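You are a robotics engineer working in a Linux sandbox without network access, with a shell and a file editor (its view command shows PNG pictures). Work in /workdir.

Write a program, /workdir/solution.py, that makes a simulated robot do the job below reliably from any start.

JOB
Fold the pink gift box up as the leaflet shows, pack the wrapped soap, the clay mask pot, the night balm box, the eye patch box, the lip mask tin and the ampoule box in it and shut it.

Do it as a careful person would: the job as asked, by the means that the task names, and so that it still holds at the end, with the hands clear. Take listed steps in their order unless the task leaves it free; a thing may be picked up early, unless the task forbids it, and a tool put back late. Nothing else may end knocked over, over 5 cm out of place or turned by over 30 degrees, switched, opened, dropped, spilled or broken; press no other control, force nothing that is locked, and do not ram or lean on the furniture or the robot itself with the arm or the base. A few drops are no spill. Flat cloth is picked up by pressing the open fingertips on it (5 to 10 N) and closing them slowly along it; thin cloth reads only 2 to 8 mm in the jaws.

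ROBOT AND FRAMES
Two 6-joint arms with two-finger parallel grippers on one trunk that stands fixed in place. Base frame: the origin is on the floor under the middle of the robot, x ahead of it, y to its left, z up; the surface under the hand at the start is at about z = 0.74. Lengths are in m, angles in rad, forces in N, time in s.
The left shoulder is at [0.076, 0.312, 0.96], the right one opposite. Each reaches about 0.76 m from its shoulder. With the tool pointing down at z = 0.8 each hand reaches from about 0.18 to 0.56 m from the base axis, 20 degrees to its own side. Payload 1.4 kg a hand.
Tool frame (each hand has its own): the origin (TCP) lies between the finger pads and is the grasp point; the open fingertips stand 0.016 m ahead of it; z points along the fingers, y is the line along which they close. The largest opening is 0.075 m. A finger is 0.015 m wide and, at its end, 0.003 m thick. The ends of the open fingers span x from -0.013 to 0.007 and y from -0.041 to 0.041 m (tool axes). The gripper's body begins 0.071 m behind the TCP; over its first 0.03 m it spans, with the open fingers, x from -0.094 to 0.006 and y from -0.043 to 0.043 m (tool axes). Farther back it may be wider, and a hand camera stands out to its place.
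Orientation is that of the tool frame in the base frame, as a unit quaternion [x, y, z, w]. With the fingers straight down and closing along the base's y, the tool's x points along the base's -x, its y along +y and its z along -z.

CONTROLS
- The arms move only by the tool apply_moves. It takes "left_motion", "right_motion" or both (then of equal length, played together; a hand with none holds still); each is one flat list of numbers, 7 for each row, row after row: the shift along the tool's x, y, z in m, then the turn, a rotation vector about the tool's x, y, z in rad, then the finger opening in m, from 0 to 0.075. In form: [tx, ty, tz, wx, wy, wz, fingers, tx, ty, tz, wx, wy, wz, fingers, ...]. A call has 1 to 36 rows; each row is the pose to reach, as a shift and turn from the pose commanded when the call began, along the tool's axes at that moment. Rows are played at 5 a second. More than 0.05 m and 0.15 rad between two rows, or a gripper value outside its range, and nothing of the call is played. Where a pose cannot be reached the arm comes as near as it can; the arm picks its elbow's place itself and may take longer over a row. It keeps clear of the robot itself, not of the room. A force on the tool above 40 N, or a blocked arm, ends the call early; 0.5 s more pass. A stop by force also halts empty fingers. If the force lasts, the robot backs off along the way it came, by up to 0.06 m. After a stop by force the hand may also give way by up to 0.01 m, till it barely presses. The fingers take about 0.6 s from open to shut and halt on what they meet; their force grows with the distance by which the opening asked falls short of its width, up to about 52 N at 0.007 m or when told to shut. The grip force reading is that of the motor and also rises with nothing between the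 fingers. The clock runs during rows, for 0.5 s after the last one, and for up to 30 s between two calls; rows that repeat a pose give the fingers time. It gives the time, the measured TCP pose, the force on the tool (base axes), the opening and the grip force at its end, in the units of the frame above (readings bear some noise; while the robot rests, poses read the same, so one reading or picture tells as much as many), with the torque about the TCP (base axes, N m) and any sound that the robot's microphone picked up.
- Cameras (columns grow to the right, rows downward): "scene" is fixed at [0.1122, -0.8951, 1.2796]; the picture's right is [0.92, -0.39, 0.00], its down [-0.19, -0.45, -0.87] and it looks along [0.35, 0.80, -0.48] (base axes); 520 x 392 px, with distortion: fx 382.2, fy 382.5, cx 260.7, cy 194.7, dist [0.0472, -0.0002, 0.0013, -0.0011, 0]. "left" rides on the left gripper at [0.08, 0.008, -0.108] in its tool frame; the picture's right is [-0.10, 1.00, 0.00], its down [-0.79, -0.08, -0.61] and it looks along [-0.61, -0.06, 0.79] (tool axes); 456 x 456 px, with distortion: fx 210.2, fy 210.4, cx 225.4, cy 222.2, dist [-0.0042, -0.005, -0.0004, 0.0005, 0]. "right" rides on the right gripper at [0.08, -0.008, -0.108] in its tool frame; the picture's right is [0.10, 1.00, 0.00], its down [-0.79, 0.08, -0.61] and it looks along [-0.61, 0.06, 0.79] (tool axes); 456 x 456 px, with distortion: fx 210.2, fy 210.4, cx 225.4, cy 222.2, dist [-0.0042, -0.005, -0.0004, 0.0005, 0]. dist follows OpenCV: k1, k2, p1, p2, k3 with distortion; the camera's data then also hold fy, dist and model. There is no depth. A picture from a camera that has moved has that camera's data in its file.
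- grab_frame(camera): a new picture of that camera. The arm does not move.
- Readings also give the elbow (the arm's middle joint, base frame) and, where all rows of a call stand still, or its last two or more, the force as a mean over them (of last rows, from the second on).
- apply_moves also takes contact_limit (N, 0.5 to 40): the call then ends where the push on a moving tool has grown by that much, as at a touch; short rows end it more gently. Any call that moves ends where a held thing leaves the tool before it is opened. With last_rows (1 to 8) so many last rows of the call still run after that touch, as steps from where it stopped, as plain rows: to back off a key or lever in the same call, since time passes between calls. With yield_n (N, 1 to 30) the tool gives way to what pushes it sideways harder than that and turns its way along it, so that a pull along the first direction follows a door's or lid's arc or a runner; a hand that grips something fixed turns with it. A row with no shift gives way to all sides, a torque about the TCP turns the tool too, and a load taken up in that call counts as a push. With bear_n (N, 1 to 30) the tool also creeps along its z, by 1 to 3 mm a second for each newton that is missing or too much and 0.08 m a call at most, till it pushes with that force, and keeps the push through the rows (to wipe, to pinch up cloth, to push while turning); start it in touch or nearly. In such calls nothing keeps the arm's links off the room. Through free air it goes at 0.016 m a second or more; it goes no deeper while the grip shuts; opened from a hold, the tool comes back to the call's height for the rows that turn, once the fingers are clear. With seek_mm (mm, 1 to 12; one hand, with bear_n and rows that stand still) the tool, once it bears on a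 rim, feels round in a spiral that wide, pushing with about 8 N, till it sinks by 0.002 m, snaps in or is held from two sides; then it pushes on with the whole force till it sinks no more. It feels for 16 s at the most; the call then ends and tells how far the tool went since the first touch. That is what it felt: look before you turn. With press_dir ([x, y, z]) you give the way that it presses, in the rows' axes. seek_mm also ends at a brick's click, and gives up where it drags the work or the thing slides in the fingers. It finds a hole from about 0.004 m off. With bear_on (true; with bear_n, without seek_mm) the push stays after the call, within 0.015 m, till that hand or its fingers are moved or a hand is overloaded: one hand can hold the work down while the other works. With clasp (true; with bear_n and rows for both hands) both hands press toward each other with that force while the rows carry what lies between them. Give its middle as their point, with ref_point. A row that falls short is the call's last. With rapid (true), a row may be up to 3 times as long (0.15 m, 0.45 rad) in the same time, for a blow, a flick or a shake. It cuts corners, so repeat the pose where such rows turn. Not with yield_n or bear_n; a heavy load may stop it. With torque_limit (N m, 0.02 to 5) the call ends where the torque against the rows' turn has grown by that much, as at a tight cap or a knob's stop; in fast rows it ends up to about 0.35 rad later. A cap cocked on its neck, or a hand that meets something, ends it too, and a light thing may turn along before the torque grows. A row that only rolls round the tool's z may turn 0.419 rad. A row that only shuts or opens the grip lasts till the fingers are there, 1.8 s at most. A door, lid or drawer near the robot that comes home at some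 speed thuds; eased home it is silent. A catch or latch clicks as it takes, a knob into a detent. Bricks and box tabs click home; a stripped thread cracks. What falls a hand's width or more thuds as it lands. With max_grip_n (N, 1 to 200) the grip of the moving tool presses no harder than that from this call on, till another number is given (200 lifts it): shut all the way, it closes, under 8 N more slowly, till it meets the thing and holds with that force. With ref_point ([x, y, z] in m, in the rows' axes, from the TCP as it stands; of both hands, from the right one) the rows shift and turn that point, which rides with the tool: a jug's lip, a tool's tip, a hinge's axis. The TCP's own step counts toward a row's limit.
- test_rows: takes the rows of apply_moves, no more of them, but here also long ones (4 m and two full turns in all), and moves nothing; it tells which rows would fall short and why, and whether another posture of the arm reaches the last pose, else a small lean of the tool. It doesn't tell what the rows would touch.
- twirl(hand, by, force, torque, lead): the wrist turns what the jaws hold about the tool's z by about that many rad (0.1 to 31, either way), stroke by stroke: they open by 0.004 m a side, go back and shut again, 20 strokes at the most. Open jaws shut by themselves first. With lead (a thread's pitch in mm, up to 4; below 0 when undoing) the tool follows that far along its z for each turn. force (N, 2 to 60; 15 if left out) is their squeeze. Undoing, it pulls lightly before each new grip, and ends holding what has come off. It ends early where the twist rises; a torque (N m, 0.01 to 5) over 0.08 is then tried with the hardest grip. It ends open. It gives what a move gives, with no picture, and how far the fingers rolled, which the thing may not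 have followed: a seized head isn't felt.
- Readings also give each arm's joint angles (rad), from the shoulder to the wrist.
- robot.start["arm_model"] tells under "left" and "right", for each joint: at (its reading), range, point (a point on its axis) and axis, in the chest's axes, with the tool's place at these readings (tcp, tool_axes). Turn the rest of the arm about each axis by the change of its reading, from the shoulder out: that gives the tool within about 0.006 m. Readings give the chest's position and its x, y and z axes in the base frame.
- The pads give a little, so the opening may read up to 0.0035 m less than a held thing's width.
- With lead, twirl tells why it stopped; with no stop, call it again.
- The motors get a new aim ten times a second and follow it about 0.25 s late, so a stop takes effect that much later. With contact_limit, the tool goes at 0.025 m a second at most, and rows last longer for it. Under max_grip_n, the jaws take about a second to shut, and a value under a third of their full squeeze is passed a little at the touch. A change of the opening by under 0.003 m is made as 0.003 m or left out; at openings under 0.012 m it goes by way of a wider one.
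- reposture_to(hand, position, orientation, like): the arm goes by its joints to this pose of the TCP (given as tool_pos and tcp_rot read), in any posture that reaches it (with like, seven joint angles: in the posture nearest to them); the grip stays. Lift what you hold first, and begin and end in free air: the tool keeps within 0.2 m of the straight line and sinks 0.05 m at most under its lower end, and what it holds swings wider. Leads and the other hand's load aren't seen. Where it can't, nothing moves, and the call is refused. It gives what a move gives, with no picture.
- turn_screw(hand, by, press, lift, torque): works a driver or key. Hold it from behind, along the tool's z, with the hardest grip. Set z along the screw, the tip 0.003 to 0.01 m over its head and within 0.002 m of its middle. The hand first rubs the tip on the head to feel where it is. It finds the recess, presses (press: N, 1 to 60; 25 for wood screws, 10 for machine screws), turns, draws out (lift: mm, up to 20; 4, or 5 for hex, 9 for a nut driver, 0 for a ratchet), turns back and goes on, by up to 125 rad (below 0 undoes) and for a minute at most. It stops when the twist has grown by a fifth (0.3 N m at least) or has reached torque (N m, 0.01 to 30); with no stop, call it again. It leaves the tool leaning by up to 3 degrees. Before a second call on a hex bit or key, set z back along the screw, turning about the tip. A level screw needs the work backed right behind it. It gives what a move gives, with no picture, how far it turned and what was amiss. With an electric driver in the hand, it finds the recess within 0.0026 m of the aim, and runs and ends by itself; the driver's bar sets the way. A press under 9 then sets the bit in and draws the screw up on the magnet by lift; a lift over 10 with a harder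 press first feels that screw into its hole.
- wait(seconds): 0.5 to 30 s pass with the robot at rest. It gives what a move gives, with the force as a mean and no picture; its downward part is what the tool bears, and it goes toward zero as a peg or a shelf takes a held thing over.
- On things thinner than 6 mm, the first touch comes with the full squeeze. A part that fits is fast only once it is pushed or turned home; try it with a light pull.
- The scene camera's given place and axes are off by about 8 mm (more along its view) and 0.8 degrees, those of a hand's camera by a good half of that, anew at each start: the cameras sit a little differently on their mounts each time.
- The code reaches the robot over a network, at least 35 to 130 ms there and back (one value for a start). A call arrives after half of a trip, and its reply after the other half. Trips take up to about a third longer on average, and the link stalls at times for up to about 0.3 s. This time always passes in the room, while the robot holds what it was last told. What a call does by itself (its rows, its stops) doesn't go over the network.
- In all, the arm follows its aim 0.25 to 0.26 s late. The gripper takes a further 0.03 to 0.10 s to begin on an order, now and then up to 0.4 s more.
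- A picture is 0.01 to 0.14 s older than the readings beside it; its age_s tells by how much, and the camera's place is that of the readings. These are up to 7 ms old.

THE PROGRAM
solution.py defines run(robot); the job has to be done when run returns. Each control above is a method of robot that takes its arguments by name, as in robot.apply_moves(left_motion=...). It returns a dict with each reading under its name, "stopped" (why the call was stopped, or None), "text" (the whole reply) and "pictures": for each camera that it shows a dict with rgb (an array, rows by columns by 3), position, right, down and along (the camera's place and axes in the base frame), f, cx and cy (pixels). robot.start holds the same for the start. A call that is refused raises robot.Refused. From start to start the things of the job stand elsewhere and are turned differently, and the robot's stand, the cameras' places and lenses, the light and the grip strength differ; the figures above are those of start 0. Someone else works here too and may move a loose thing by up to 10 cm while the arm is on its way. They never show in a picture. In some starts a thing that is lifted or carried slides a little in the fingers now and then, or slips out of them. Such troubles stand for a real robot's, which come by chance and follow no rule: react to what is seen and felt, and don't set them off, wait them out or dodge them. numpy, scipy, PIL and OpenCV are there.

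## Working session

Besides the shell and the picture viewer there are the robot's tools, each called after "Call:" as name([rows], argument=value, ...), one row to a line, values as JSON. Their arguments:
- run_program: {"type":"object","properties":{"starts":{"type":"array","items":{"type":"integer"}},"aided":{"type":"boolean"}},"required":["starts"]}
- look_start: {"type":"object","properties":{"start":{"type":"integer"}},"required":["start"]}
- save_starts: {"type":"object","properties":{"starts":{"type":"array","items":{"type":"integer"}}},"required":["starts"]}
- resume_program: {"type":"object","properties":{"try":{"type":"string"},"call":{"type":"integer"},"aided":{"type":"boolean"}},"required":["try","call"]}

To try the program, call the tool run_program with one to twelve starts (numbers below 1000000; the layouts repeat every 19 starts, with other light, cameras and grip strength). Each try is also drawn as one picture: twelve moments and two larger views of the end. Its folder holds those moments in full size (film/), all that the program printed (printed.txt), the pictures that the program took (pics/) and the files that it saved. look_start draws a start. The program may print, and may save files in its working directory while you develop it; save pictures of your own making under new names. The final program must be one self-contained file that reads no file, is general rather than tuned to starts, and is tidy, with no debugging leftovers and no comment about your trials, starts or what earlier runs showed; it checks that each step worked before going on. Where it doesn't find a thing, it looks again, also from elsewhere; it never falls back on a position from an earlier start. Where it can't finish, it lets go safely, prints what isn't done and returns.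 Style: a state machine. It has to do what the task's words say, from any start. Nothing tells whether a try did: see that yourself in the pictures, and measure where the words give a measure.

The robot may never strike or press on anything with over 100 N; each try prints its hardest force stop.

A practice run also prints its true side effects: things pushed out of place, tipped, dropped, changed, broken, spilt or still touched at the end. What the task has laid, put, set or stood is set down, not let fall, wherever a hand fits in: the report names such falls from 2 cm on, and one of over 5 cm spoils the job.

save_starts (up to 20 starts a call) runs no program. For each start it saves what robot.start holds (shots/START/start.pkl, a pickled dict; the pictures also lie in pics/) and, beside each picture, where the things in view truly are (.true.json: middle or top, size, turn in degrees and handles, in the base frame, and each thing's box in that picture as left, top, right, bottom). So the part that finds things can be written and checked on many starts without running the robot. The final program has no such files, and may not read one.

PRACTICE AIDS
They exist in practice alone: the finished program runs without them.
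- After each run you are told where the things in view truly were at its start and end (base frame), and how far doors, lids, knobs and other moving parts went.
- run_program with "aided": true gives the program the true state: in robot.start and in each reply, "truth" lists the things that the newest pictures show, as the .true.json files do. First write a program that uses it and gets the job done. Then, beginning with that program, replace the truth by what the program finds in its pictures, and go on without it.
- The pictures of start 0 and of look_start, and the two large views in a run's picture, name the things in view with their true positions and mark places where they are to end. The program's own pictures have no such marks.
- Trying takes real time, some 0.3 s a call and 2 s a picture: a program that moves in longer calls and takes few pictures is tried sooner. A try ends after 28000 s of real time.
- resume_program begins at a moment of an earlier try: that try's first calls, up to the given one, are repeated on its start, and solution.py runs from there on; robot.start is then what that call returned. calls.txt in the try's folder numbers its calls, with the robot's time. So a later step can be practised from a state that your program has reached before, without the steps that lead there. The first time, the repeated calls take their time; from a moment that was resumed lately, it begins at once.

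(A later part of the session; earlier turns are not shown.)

View /workdir/v/a.png

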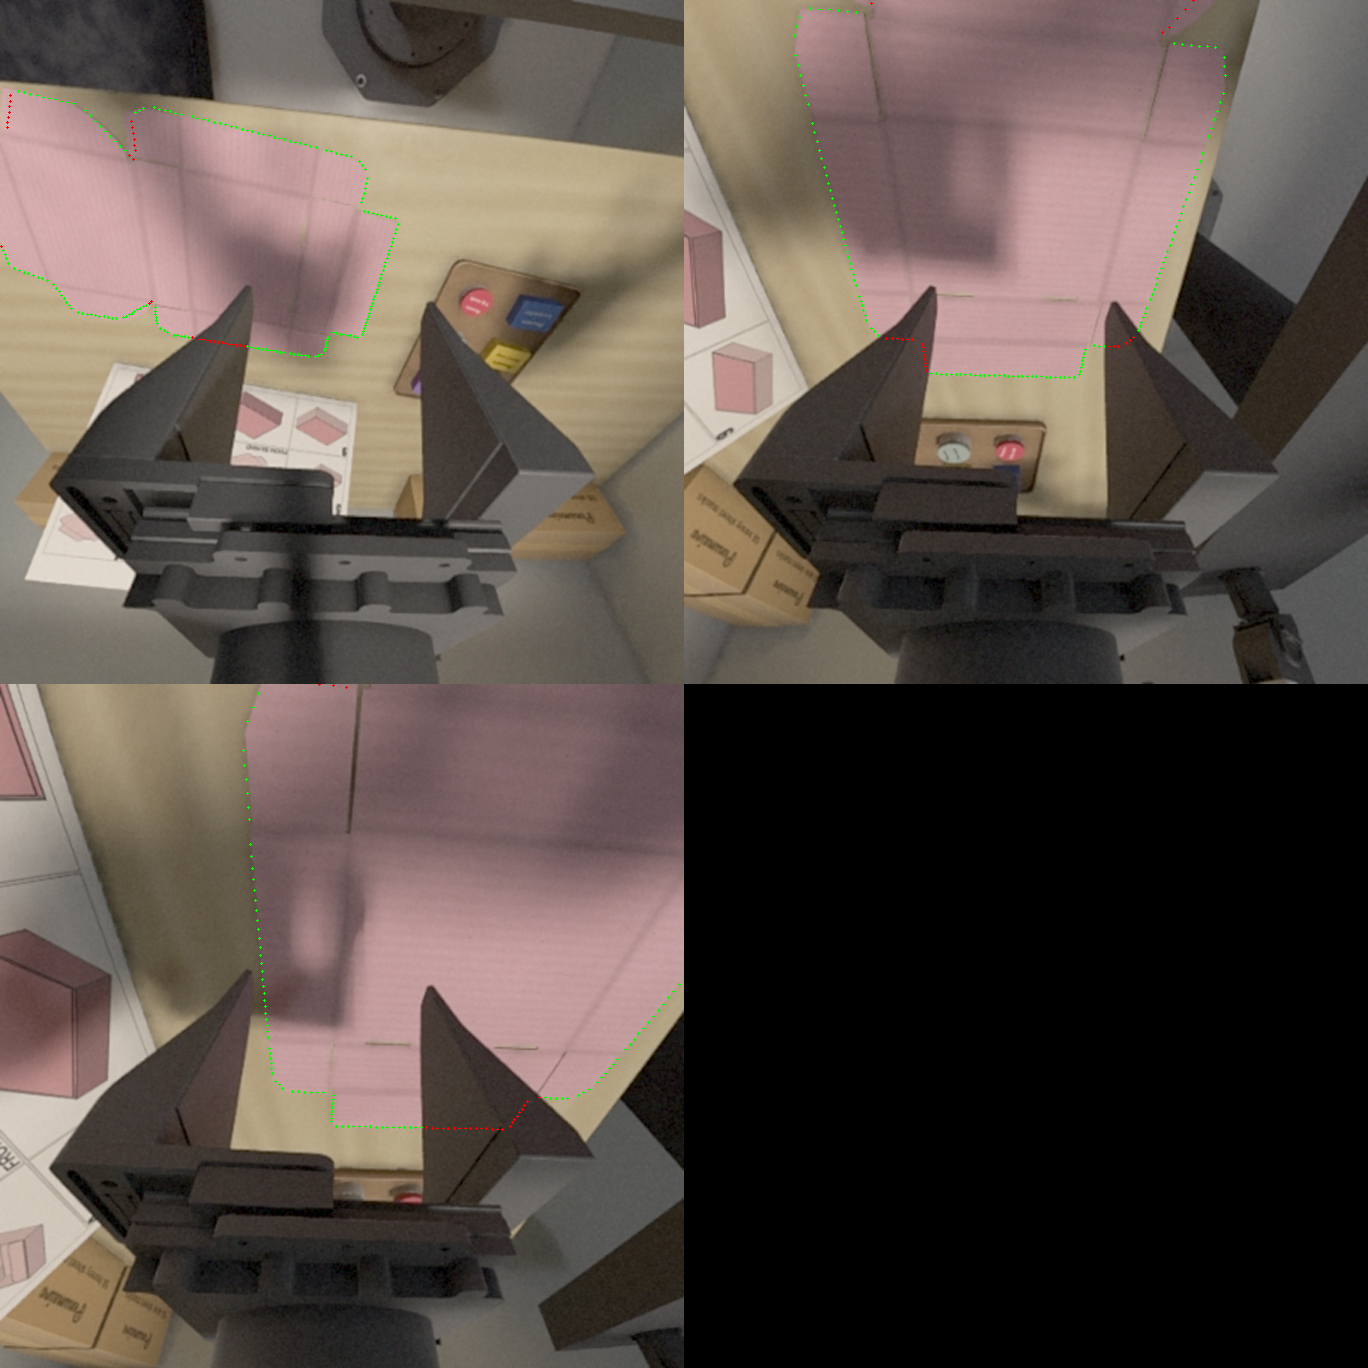

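```bash
cd /workdir; ls; ls dev runs | head -80
```

```text
__pycache__
dev
pics
runs
shots
solution.py
start0
v
dev:
an1.py
an2.py
base0.py
fitk.py
fitk2.py
kin0.py
last.sh
lib.py
mont.py
p1_core.py
p2_box.py
p3_see.py
rect.py
show.py
t1.py
tilt.py
x.sh
x_bot.py

runs:
002_start0
003_start0
003_start5
004_start0
005_start0
006_start0
007_start0
007_start18
007_start19
007_start37
007_start38
008_start0
008_start19
009_start0
009_start15
009_start19
009_start38
010_start0
010_start19
010_start38
011_start0
011_start19
011_start38
012_start0
012_start19
013_start0
013_start19
014_start0
014_start19
015_start0
016_start0
017_start0
017_start19
018_start0
018_start19
019_start0
019_start19
020_start0
020_start19
021_start19
022_start0
022_start14
022_start9
023_start0
023_start14
023_start9
```

```bash
cd /workdir; cat dev/p1_core.py dev/p2_box.py
```

```text
import math

import cv2
import numpy as np
from scipy.spatial.transform import Rotation

HANDS = ("left", "right")
UP = np.array([0.0, 0.0, 1.0])
OPEN = 0.075
TIP = np.array([0.0, 0.0, 0.016])       # end of the shut fingers, tool frame


# ---------------------------------------------------------------- geometry

def unit(v):
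    v = np.asarray(v, float)
    return v / np.linalg.norm(v)


def turn(axis, angle):
    """Rotation matrix about a unit axis."""
    x, y, z = axis
    c, s = math.cos(angle), math.sin(angle)
    k = 1 - c
    return np.array([[c + x * x * k, x * y * k - z * s, x * z * k + y * s],
                     [y * x * k + z * s, c + y * y * k, y * z * k - x * s],
                     [z * x * k - y * s, z * y * k + x * s, c + z * z * k]])


def rot_exp(w):
    angle = math.sqrt(w[0] ** 2 + w[1] ** 2 + w[2] ** 2)
    return np.eye(3) if angle < 1e-12 else turn(np.asarray(w) / angle, angle)


def rot_log(R):
    w = 0.5 * np.array([R[2, 1] - R[1, 2], R[0, 2] - R[2, 0], R[1, 0] - R[0, 1]])
    s, c = math.sqrt(w @ w), 0.5 * (R[0, 0] + R[1, 1] + R[2, 2] - 1)
    if c < -0.99:
        return Rotation.from_matrix(R).as_rotvec()
    return w if s < 1e-9 else w * (math.atan2(s, c) / s)


def pose(R=None, p=(0.0, 0.0, 0.0)):
    T = np.eye(4)
    if R is not None:
        T[:3, :3] = R
    T[:3, 3] = p
    return T


def inverse(T):
    return pose(T[:3, :3].T, -T[:3, :3].T @ T[:3, 3])


def carry(T, points):
    return np.asarray(points, float) @ T[:3, :3].T + T[:3, 3]


def blend(A, B, t):
    R = A[:3, :3] @ rot_exp(t * rot_log(A[:3, :3].T @ B[:3, :3]))
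    return pose(R, A[:3, 3] + t * (B[:3, 3] - A[:3, 3]))


def apart(A, B):
    """Distance and angle between two poses."""
    return (float(np.linalg.norm(A[:3, 3] - B[:3, 3])),
            float(np.linalg.norm(rot_log(A[:3, :3].T @ B[:3, :3]))))


def axes(z, x):
    """Tool axes with the fingers along z and the camera side towards x."""
    z = unit(z)
    x = unit(np.asarray(x, float) - z * (z @ x))
    return np.column_stack([x, np.cross(z, x), z])


def tool_at(point, R, contact=TIP):
    """Tool pose that puts a point of the tool at a place."""
    return pose(R, np.asarray(point, float) - R @ contact)


class Kinematics:
    """Forward and inverse kinematics of one arm, from the robot's own arm model."""
    JOINTS = [0, 1, 3, 4, 5, 6]

    def __init__(self, start, hand):
        model = start["arm_model"][hand]
        chest = np.array(start["chest position"])
        self.q0 = np.array(model["at"])[self.JOINTS]
        self.range = np.array(model["range"])[self.JOINTS]
        self.point = np.array(model["point"])[self.JOINTS] + chest
        self.axis = np.array([unit(model["axis"][j]) for j in self.JOINTS])
        R = Rotation.from_matrix(np.array(model["tool_axes"]).T).as_matrix()
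        self.home = pose(R, np.array(model["tcp"]) + chest)

    def chain(self, q):
        """Tool pose, and the axis and a point of each joint."""
        R, t = np.eye(3), np.zeros(3)
        axis, point = np.empty((6, 3)), np.empty((6, 3))
        for j in range(6):
            axis[j], point[j] = R @ self.axis[j], R @ self.point[j] + t
            R = R @ turn(self.axis[j], q[j] - self.q0[j])
            t = point[j] - R @ self.point[j]
        return pose(R, t) @ self.home, axis, point

    def forward(self, q):
        return self.chain(q)[0]

    def jacobian(self, q):
        T, axis, point = self.chain(q)
        return T, np.vstack([np.cross(axis, T[:3, 3] - point).T, axis.T])

    def solve(self, goal, q):
        """Joint angles near q for a pose, and by how much they miss it."""
        q = np.array(q, float)
        for _ in range(40):
            T, J = self.jacobian(q)
            miss = np.r_[goal[:3, 3] - T[:3, 3], 0.2 * rot_log(goal[:3, :3] @ T[:3, :3].T)]
            if np.abs(miss).max() < 2e-5:
                break
            J[3:] *= 0.2
            step = np.linalg.solve(J.T @ J + 2e-5 * np.eye(6), J.T @ miss)
            q = np.clip(q + step / max(1.0, np.abs(step).max() / 0.4),
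                        self.range[:, 0], self.range[:, 1])
        return q, float(np.linalg.norm(miss))


# ---------------------------------------------------------------- the box

TABLE = 0.74
CARD = 0.0015                           # thickness of the card
MID = 0.00085                           # height of the creases over the table


class Panel:
    """A flat part of the blank. Measures are in mm in the flat blank: u across the
    sides, v towards the front wall, from the middle of the floor."""

    def __init__(self, parent, hinge, out, outline):
        self.parent = parent
        self.hinge = np.array([*hinge, 0.0]) / 1000
        self.out = np.array([*out, 0.0])
        self.axis = np.cross(self.out, UP)
        corners = np.array([[u, v, 0.0] for u, v in outline]) / 1000
        sides = np.roll(corners, -1, 0) - corners
        if np.cross(sides[0], sides[1])[2] < 0:
            corners = corners[::-1]
            sides = np.roll(corners, -1, 0) - corners
        self.corners = corners
        self.normals = np.array([unit(np.cross(s, UP)) for s in sides])
        self.limits = (self.normals * corners).sum(1)
        self.length = float(((corners - self.hinge) @ self.out).max())


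def both_ways(half):
    return half + [(-u, v) for u, v in half[::-1]]


def blank_panels():
    panels = {
        "floor": Panel(None, (0, 0), (1, 0), both_ways([(96, -74.5), (96, 74.5)])),
        "front": Panel("floor", (0, 74.5), (0, 1), both_ways([(95.5, 74.5), (95.5, 126.5)])),
        "top": Panel("front", (0, 126.5), (0, 1), both_ways([(95.5, 126.5), (95.5, 131.3)])),
        "inner": Panel("top", (0, 131.3), (0, 1), both_ways([(93, 131.3), (93, 183)])),
        "back": Panel("floor", (0, -74.5), (0, -1), both_ways([(95.5, -126.5), (95.5, -74.5)])),
        "lid": Panel("back", (0, -126.5), (0, -1), both_ways([(92.5, -268.5), (92.5, -126.5)])),
        "flap": Panel("lid", (0, -268.5), (0, -1), both_ways([(76, -313), (87, -268.5)])),
    }
    for name, s in (("near", -1), ("far", 1)):
        def mirror(outline):
            return [(s * u, v) for u, v in outline]
        panels[name] = Panel("floor", (s * 96, 0), (s, 0), mirror(
            [(96, -72.2), (148, -72.2), (148, 72.2), (96, 72.2)]))
        panels[name + " front ear"] = Panel(name, (s * 122, 72.2), (0, 1), mirror(
            [(97, 72.2), (147.5, 72.2), (147.5, 113), (136.5, 131), (97, 131)]))
        panels[name + " back ear"] = Panel(name, (s * 122, -72.2), (0, -1), mirror(
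            [(97, -72.2), (147.5, -72.2), (147.5, -110), (136.5, -128), (97, -128)]))
        panels[name + " wing"] = Panel("lid", (s * 92.5, -197), (s, 0), mirror(
            [(92.5, -131), (134, -180), (134, -245), (92.5, -262)]))
    return panels


PANELS = blank_panels()
CREASES = [name for name in PANELS if name != "floor"]


class Box:
    """Where the box stands and how far each crease is folded (rad)."""

    def __init__(self, x, y, yaw, folds=None):
        self.x, self.y, self.yaw = x, y, yaw
        self.folds = dict.fromkeys(CREASES, 0.0) | (folds or {})

    def moved(self, x, y, yaw):
        return Box(x, y, yaw, self.folds)

    def folded(self, folds):
        return Box(self.x, self.y, self.yaw, self.folds | folds)

    def frame(self):
        return pose(turn(UP, self.yaw), [self.x, self.y, TABLE])

    def frames(self):
        """For each panel, the motion from the flat blank to where it is now."""
        frames = {"floor": self.frame() @ pose(p=UP * MID)}
        for name in CREASES:
            panel = PANELS[name]
            R = turn(panel.axis, self.folds[name])
            frames[name] = frames[panel.parent] @ pose(R, panel.hinge - R @ panel.hinge)
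        return frames

    def corners(self):
        return np.vstack([carry(T, PANELS[name].corners) for name, T in self.frames().items()])


def first_hit(frames, origin, rays):
    """Number of the panel that each ray meets first, or -1."""
    nearest, hit = np.full(len(rays), np.inf), np.full(len(rays), -1)
    for k, (name, T) in enumerate(frames.items()):
        panel = PANELS[name]
        start, ways = carry(inverse(T), origin), rays @ T[:3, :3]
        depth = -start[2] / np.where(np.abs(ways[:, 2]) < 1e-9, 1e-9, ways[:, 2])
        inside = ((start + depth[:, None] * ways) @ panel.normals.T <= panel.limits).all(1)
        inside &= (depth > 0) & (depth < nearest)
        nearest[inside], hit[inside] = depth[inside], k
    return hit
```

```bash
cd /workdir; cat dev/p3_see.py dev/lib.py dev/x.sh dev/last.sh
```

```text
# ---------------------------------------------------------------- pictures

class View:
    """A picture with its camera."""

    def __init__(self, picture):
        R = np.column_stack([picture["right"], picture["down"], picture["along"]])
        self.pose = pose(Rotation.from_matrix(R).as_matrix(), picture["position"])
        self.pivot = self.pose[:3, 3]       # the point about which the pose is in doubt
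        self.focal = np.array([picture["f"], picture.get("fy", picture["f"])])
        self.centre = np.array([picture["cx"], picture["cy"]])
        self.dist = np.array(picture.get("dist", np.zeros(5)), float)
        self.rgb = np.asarray(picture["rgb"])[..., :3]
        logs = np.log(cv2.GaussianBlur(self.rgb.astype(np.float32), (0, 0), 0.7) + 4)
        self.light = logs.mean(2)
        self.pink = logs[..., 0] + logs[..., 2] - 2 * logs[..., 1]
        self.free = np.ones(self.light.shape, np.float32)   # 0 where the robot is in the way

    def project(self, points):
        local = (np.asarray(points, float) - self.pose[:3, 3]) @ self.pose[:3, :3]
        depth = np.maximum(local[..., 2], 1e-3)
        x, y = np.clip(local[..., 0] / depth, -2, 2), np.clip(local[..., 1] / depth, -2, 2)
        k1, k2, p1, p2, _ = self.dist
        r2 = x * x + y * y
        grow = 1 + k1 * r2 + k2 * r2 * r2
        bent = np.stack([x * grow + 2 * p1 * x * y + p2 * (r2 + 2 * x * x),
                         y * grow + 2 * p2 * x * y + p1 * (r2 + 2 * y * y)], -1)
        return bent * self.focal + self.centre

    def rays(self, pixels):
        (fx, fy), (cx, cy) = self.focal, self.centre
        flat = cv2.undistortPoints(np.asarray(pixels, float).reshape(-1, 1, 2),
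                                   np.array([[fx, 0, cx], [0, fy, cy], [0, 0, 1]]), self.dist)
        return np.c_[flat[:, 0], np.ones(len(flat))] @ self.pose[:3, :3].T

    def slope(self, points, normals):
        """How far each point moves along a picture direction for a step along x, y, z."""
        local = (points - self.pose[:3, 3]) @ self.pose[:3, :3]
        across = normals * self.focal / local[:, 2:]
        along = -(across * local[:, :2]).sum(1) / local[:, 2]
        return np.c_[across, along] @ self.pose[:3, :3].T

    def nudge(self, step):
        """Shift the camera by step[:3] and turn it by step[3:] about its pivot."""
        R = rot_exp(step[3:])
        self.pose = pose(R, self.pivot - R @ self.pivot + step[:3]) @ self.pose

    @staticmethod
    def read(image, pixels):
        """Values of an image at pixels; 0 outside of it."""
        where = np.asarray(pixels, np.float32)
        flat = where.reshape(-1, 2)
        flat = np.vstack([flat, np.zeros((-len(flat) % 1024 or 1024, 2), np.float32)])
        values = cv2.remap(image, flat.reshape(-1, 1024, 2), None, cv2.INTER_LINEAR)
        return values.ravel()[:where.size // 2].reshape(where.shape[:-1])

    def across(self, image, pixels, normals, offsets):
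        """Profiles of an image across edges, smoothed along them."""
        lines = pixels[:, None] + offsets[None, :, None] * normals[:, None]
        beside = normals[:, None, ::-1] * [1, -1]
        return sum(self.read(image, lines + k * beside) for k in (-1.5, 0, 1.5)) / 3


def rim_points(spacing=0.006):
    """Points round each panel: their panel's number, place and outward direction."""
    owner, points, outward = [], [], []
    for k, panel in enumerate(PANELS.values()):
        for a, b, n in zip(panel.corners, np.roll(panel.corners, -1, 0), panel.normals):
            count = int(np.linalg.norm(b - a) / spacing)
            for i in range(count):
                owner.append(k)
                points.append(a + (b - a) * (i + 1) / (count + 1))
                outward.append(n)
    return np.array(owner), np.array(points), np.array(outward)


RIM = rim_points()


class Edges:
    """The box's edges as a camera should see them."""

    def __init__(self, view, box):
        frames = box.frames()
        owner, flat, outward = RIM
        T = np.array(list(frames.values()))[owner]
        points = np.einsum("nij,nj->ni", T[:, :3, :3], flat) + T[:, :3, 3]
        outward, faces = np.einsum("nij,nj->ni", T[:, :3, :3], outward), T[:, :3, 2]
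        pixels = view.project(points)
        along = view.project(points + 0.001 * np.cross(faces, outward)) - pixels
        normals = along[:, ::-1] * [1, -1] / (np.linalg.norm(along, axis=1)[:, None] + 1e-9)
        slope = view.slope(points, normals)
        sign = np.where((slope * outward).sum(1) < 0, -1, 1)[:, None]
        normals, slope = normals * sign, slope * sign
        points = points + 0.5 * CARD * faces * np.sign((slope * faces).sum(1))[:, None]
        seen = ((view.read(view.free, pixels) > 0.99) & (np.linalg.norm(along, axis=1) > 0.08)
                & ((points - view.pose[:3, 3]) @ view.pose[:3, 2] > 0.03))
        owner, points, pixels, normals = owner[seen], points[seen], pixels[seen], normals[seen]
        inner, outer, beyond = (
            first_hit(frames, view.pose[:3, 3], view.rays(pixels + k * normals))
            if len(pixels) else owner for k in (-1.5, 1.5, 5.0))
        tilts = np.array([F[:3, 2] for F in frames.values()])
        level = (outer >= 0) & (np.abs((tilts[outer] * tilts[owner]).sum(1)) > 0.95)
        keep = (inner == owner) & ~level & ((outer < 0) == (beyond < 0))
        self.owner, self.points, self.normals = owner[keep], points[keep], normals[keep]
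        self.pixels, self.outline = view.project(self.points), outer[keep] < 0
        self.view, self.frames = view, frames

    def strengths(self, reach):
        """How much the picture looks like each edge, at offsets up to reach pixels."""
        view = self.view
        offsets = np.arange(-reach - 3, reach + 3.1, 0.5)
        pink, light, free = (view.across(image, self.pixels, self.normals, offsets)
                             for image in (view.pink, view.light, view.free))
        count = len(offsets) - 12

        def near(values, first, last):
            return sum(values[:, 6 + k:6 + k + count] for k in range(first, last + 1)) / (
                last - first + 1)
        inside, outside = near(pink, -6, -2), near(pink, 2, 6)
        outline = (near(pink, -4, -1) - near(pink, 1, 4)) / view.contrast
        outline *= (inside > view.level) & (outside < view.level)
        outline *= near(light, 2, 6) > near(light, -6, -2) - 0.45
        step = [near(v, -3, -1) - near(v, 1, 3) - 0.5 * (near(v, -6, -4) - near(v, -3, -1)
                + near(v, 1, 3) - near(v, 4, 6)) * 4 / 3 for v in (light, pink)]
        crease = np.minimum(np.hypot(step[0] / 0.2, step[1] / 0.4), 1.2)
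        crease *= np.minimum(inside, outside) > view.level
        strength = np.where(self.outline[:, None], outline, crease)
        return offsets[6:-6], strength * (near(free, -6, 6) > 0.99)

    def match(self, reach):
        """For each edge the offset at which the picture shows it, and how surely."""
        offsets, strength = self.strengths(reach)
        best = np.argmax(strength * np.exp(-0.5 * (offsets / reach) ** 2), 1)
        rows = np.arange(len(best))
        for _ in range(2):
            best = np.clip(best, 1, len(offsets) - 2)
            best += np.argmax([strength[rows, best + k] for k in (-1, 0, 1)], 0) - 1
        best = np.clip(best, 1, len(offsets) - 2)
        a, b, c = (strength[rows, best + k] for k in (-1, 0, 1))
        peak = np.clip(0.5 * (a - c) / np.minimum(a - 2 * b + c, -1e-6), -1, 1)
        sure = np.clip((b - 0.25) / 0.3, 0, 1) * np.where(self.outline, 1.0, 0.5)
        return offsets[best] + 0.5 * peak, sure

    def slopes(self, box, creases):
        """How the edges move in the picture with the box's x, y, yaw and creases,
        and with the camera."""
        slope = self.view.slope(self.points, self.normals)
        columns = [slope[:, 0], slope[:, 1],
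                   np.cross(self.points - [box.x, box.y, 0], slope)[:, 2]]
        for name in creases:
            T, panel = self.frames[name], PANELS[name]
            moves = np.array([name in lineage(other) for other in PANELS])[self.owner]
            lever = np.cross(self.points - carry(T, panel.hinge), slope)
            columns.append(moves * (lever @ (T[:3, :3] @ panel.axis)))
        return np.column_stack(columns), -np.c_[slope, np.cross(self.points - self.view.pivot, slope)]


def lineage(name):
    return [name] + lineage(PANELS[name].parent) if name else []


def fit_box(views, box, doubt, creases=None, reaches=(14, 10, 7, 5, 3, 3)):
    """Fit the box, the named creases and the cameras' poses to the pictures. doubt is that of
    the box's x, y and yaw, creases holds the doubt of each, view.doubt that of a camera."""
    creases = creases or {}
    own = 3 + len(creases)
    prior = 1 / np.concatenate([doubt, list(creases.values()), *[v.doubt for v in views]]) ** 2
    total = np.zeros(len(prior))
    for reach in reaches:
        rows, misses, weights = [], [], []
        for k, view in enumerate(views):
            edges = Edges(view, box)
            miss, sure = edges.match(reach)
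            row = np.zeros((len(miss), len(prior)))
            row[:, :own], row[:, own + 6 * k:own + 6 * k + 6] = edges.slopes(box, creases)
            rows.append(row)
            misses.append(miss)
            weights.append(sure)
        J, miss, sure = np.vstack(rows), np.concatenate(misses), np.concatenate(weights)
        step = np.zeros(len(prior))
        for scale in np.geomspace(reach, max(0.2 * reach, 0.7), 5):
            weight = sure / (1 + ((miss - J @ step) / scale) ** 2) ** 2
            normal = (J.T * weight) @ J + np.diag(prior)
            step = np.linalg.solve(normal, J.T @ (weight * miss) - prior * total)
        total += step
        box = Box(box.x + step[0], box.y + step[1], box.yaw + step[2], box.folds | {
            name: box.folds[name] + change for name, change in zip(creases, step[3:])})
        for k, view in enumerate(views):
            view.nudge(step[own + 6 * k:own + 6 * k + 6])
    box.agreement = float(weight.sum())
    box.spread = np.sqrt(np.diag(np.linalg.inv(normal)))
    return box
import pickle,json,glob,os,sys,time
for f in sorted(glob.glob('/workdir/dev/p[1-3]_*.py')): exec(compile(open(f).read(),f,'exec'))
np.set_printoptions(linewidth=200,suppress=True,precision=3)
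def load(run): return pickle.load(open(f'/workdir/runs/{run}/log.pkl','rb'))
def meas(l,h): return pose(Rotation.from_quat(l[h+'_tcp_rot']).as_matrix(),l[h+'_tool_pos'])
NAMES={'right side':'near','left side':'far','front wall':'front','wall top':'top','inner wall':'inner','back wall':'back','lid':'lid','lid flap':'flap','right lid wing':'near wing','left lid wing':'far wing','right front ear':'near front ear','left front ear':'far front ear','right back ear':'near back ear','left back ear':'far back ear'}
def truebox(T):
    b=T['pink gift box']; return Box(b['centre'][0],b['centre'][1],np.radians((b['yaw']+360)%360-180),{v:np.radians(T[k]['now']) for k,v in NAMES.items() if k in T})
def draw(view,box,scale=2,reach=3,gamma=0.6):
    im=cv2.resize((255*(view.rgb[...,::-1]/255.)**gamma).astype(np.uint8),None,fx=scale,fy=scale,interpolation=cv2.INTER_CUBIC)
    e=Edges(view,box); m,s=e.match(reach)
    for p,o,k in zip(e.pixels,e.outline,s):
        cv2.circle(im,tuple(int(v) for v in ((p+0.5)*scale-0.5).round()),1,((0,255,0) if o else (255,255,0)) if k>0.2 else (0,0,255),-1)
    return im
def sheet(ims,cols,out='/workdir/v/a.png'):
    H=max(i.shape[0] for i in ims);W=max(i.shape[1] for i in ims)
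    ims=[cv2.copyMakeBorder(i,0,H-i.shape[0],0,W-i.shape[1],0) for i in ims]
    while len(ims)%cols: ims.append(np.zeros_like(ims[0]))
    cv2.imwrite(out,np.vstack([np.hstack(ims[r:r+cols]) for r in range(0,len(ims),cols)]))
#!/bin/bash
# usage: x.sh < experiment
cd /workdir; cat dev/p1_core.py dev/x_bot.py - > solution.py; python3 -m py_compile solution.py
#!/bin/bash
# print outputs of the last run
cd /workdir; n=$(ls runs | tail -1 | cut -c1-3)
for d in runs/${n}_*; do echo == $d; cut -c1-${1:-230} $d/log.txt | sed 's/ tilt 0 / /' | tail -n ${2:-200}; done
```

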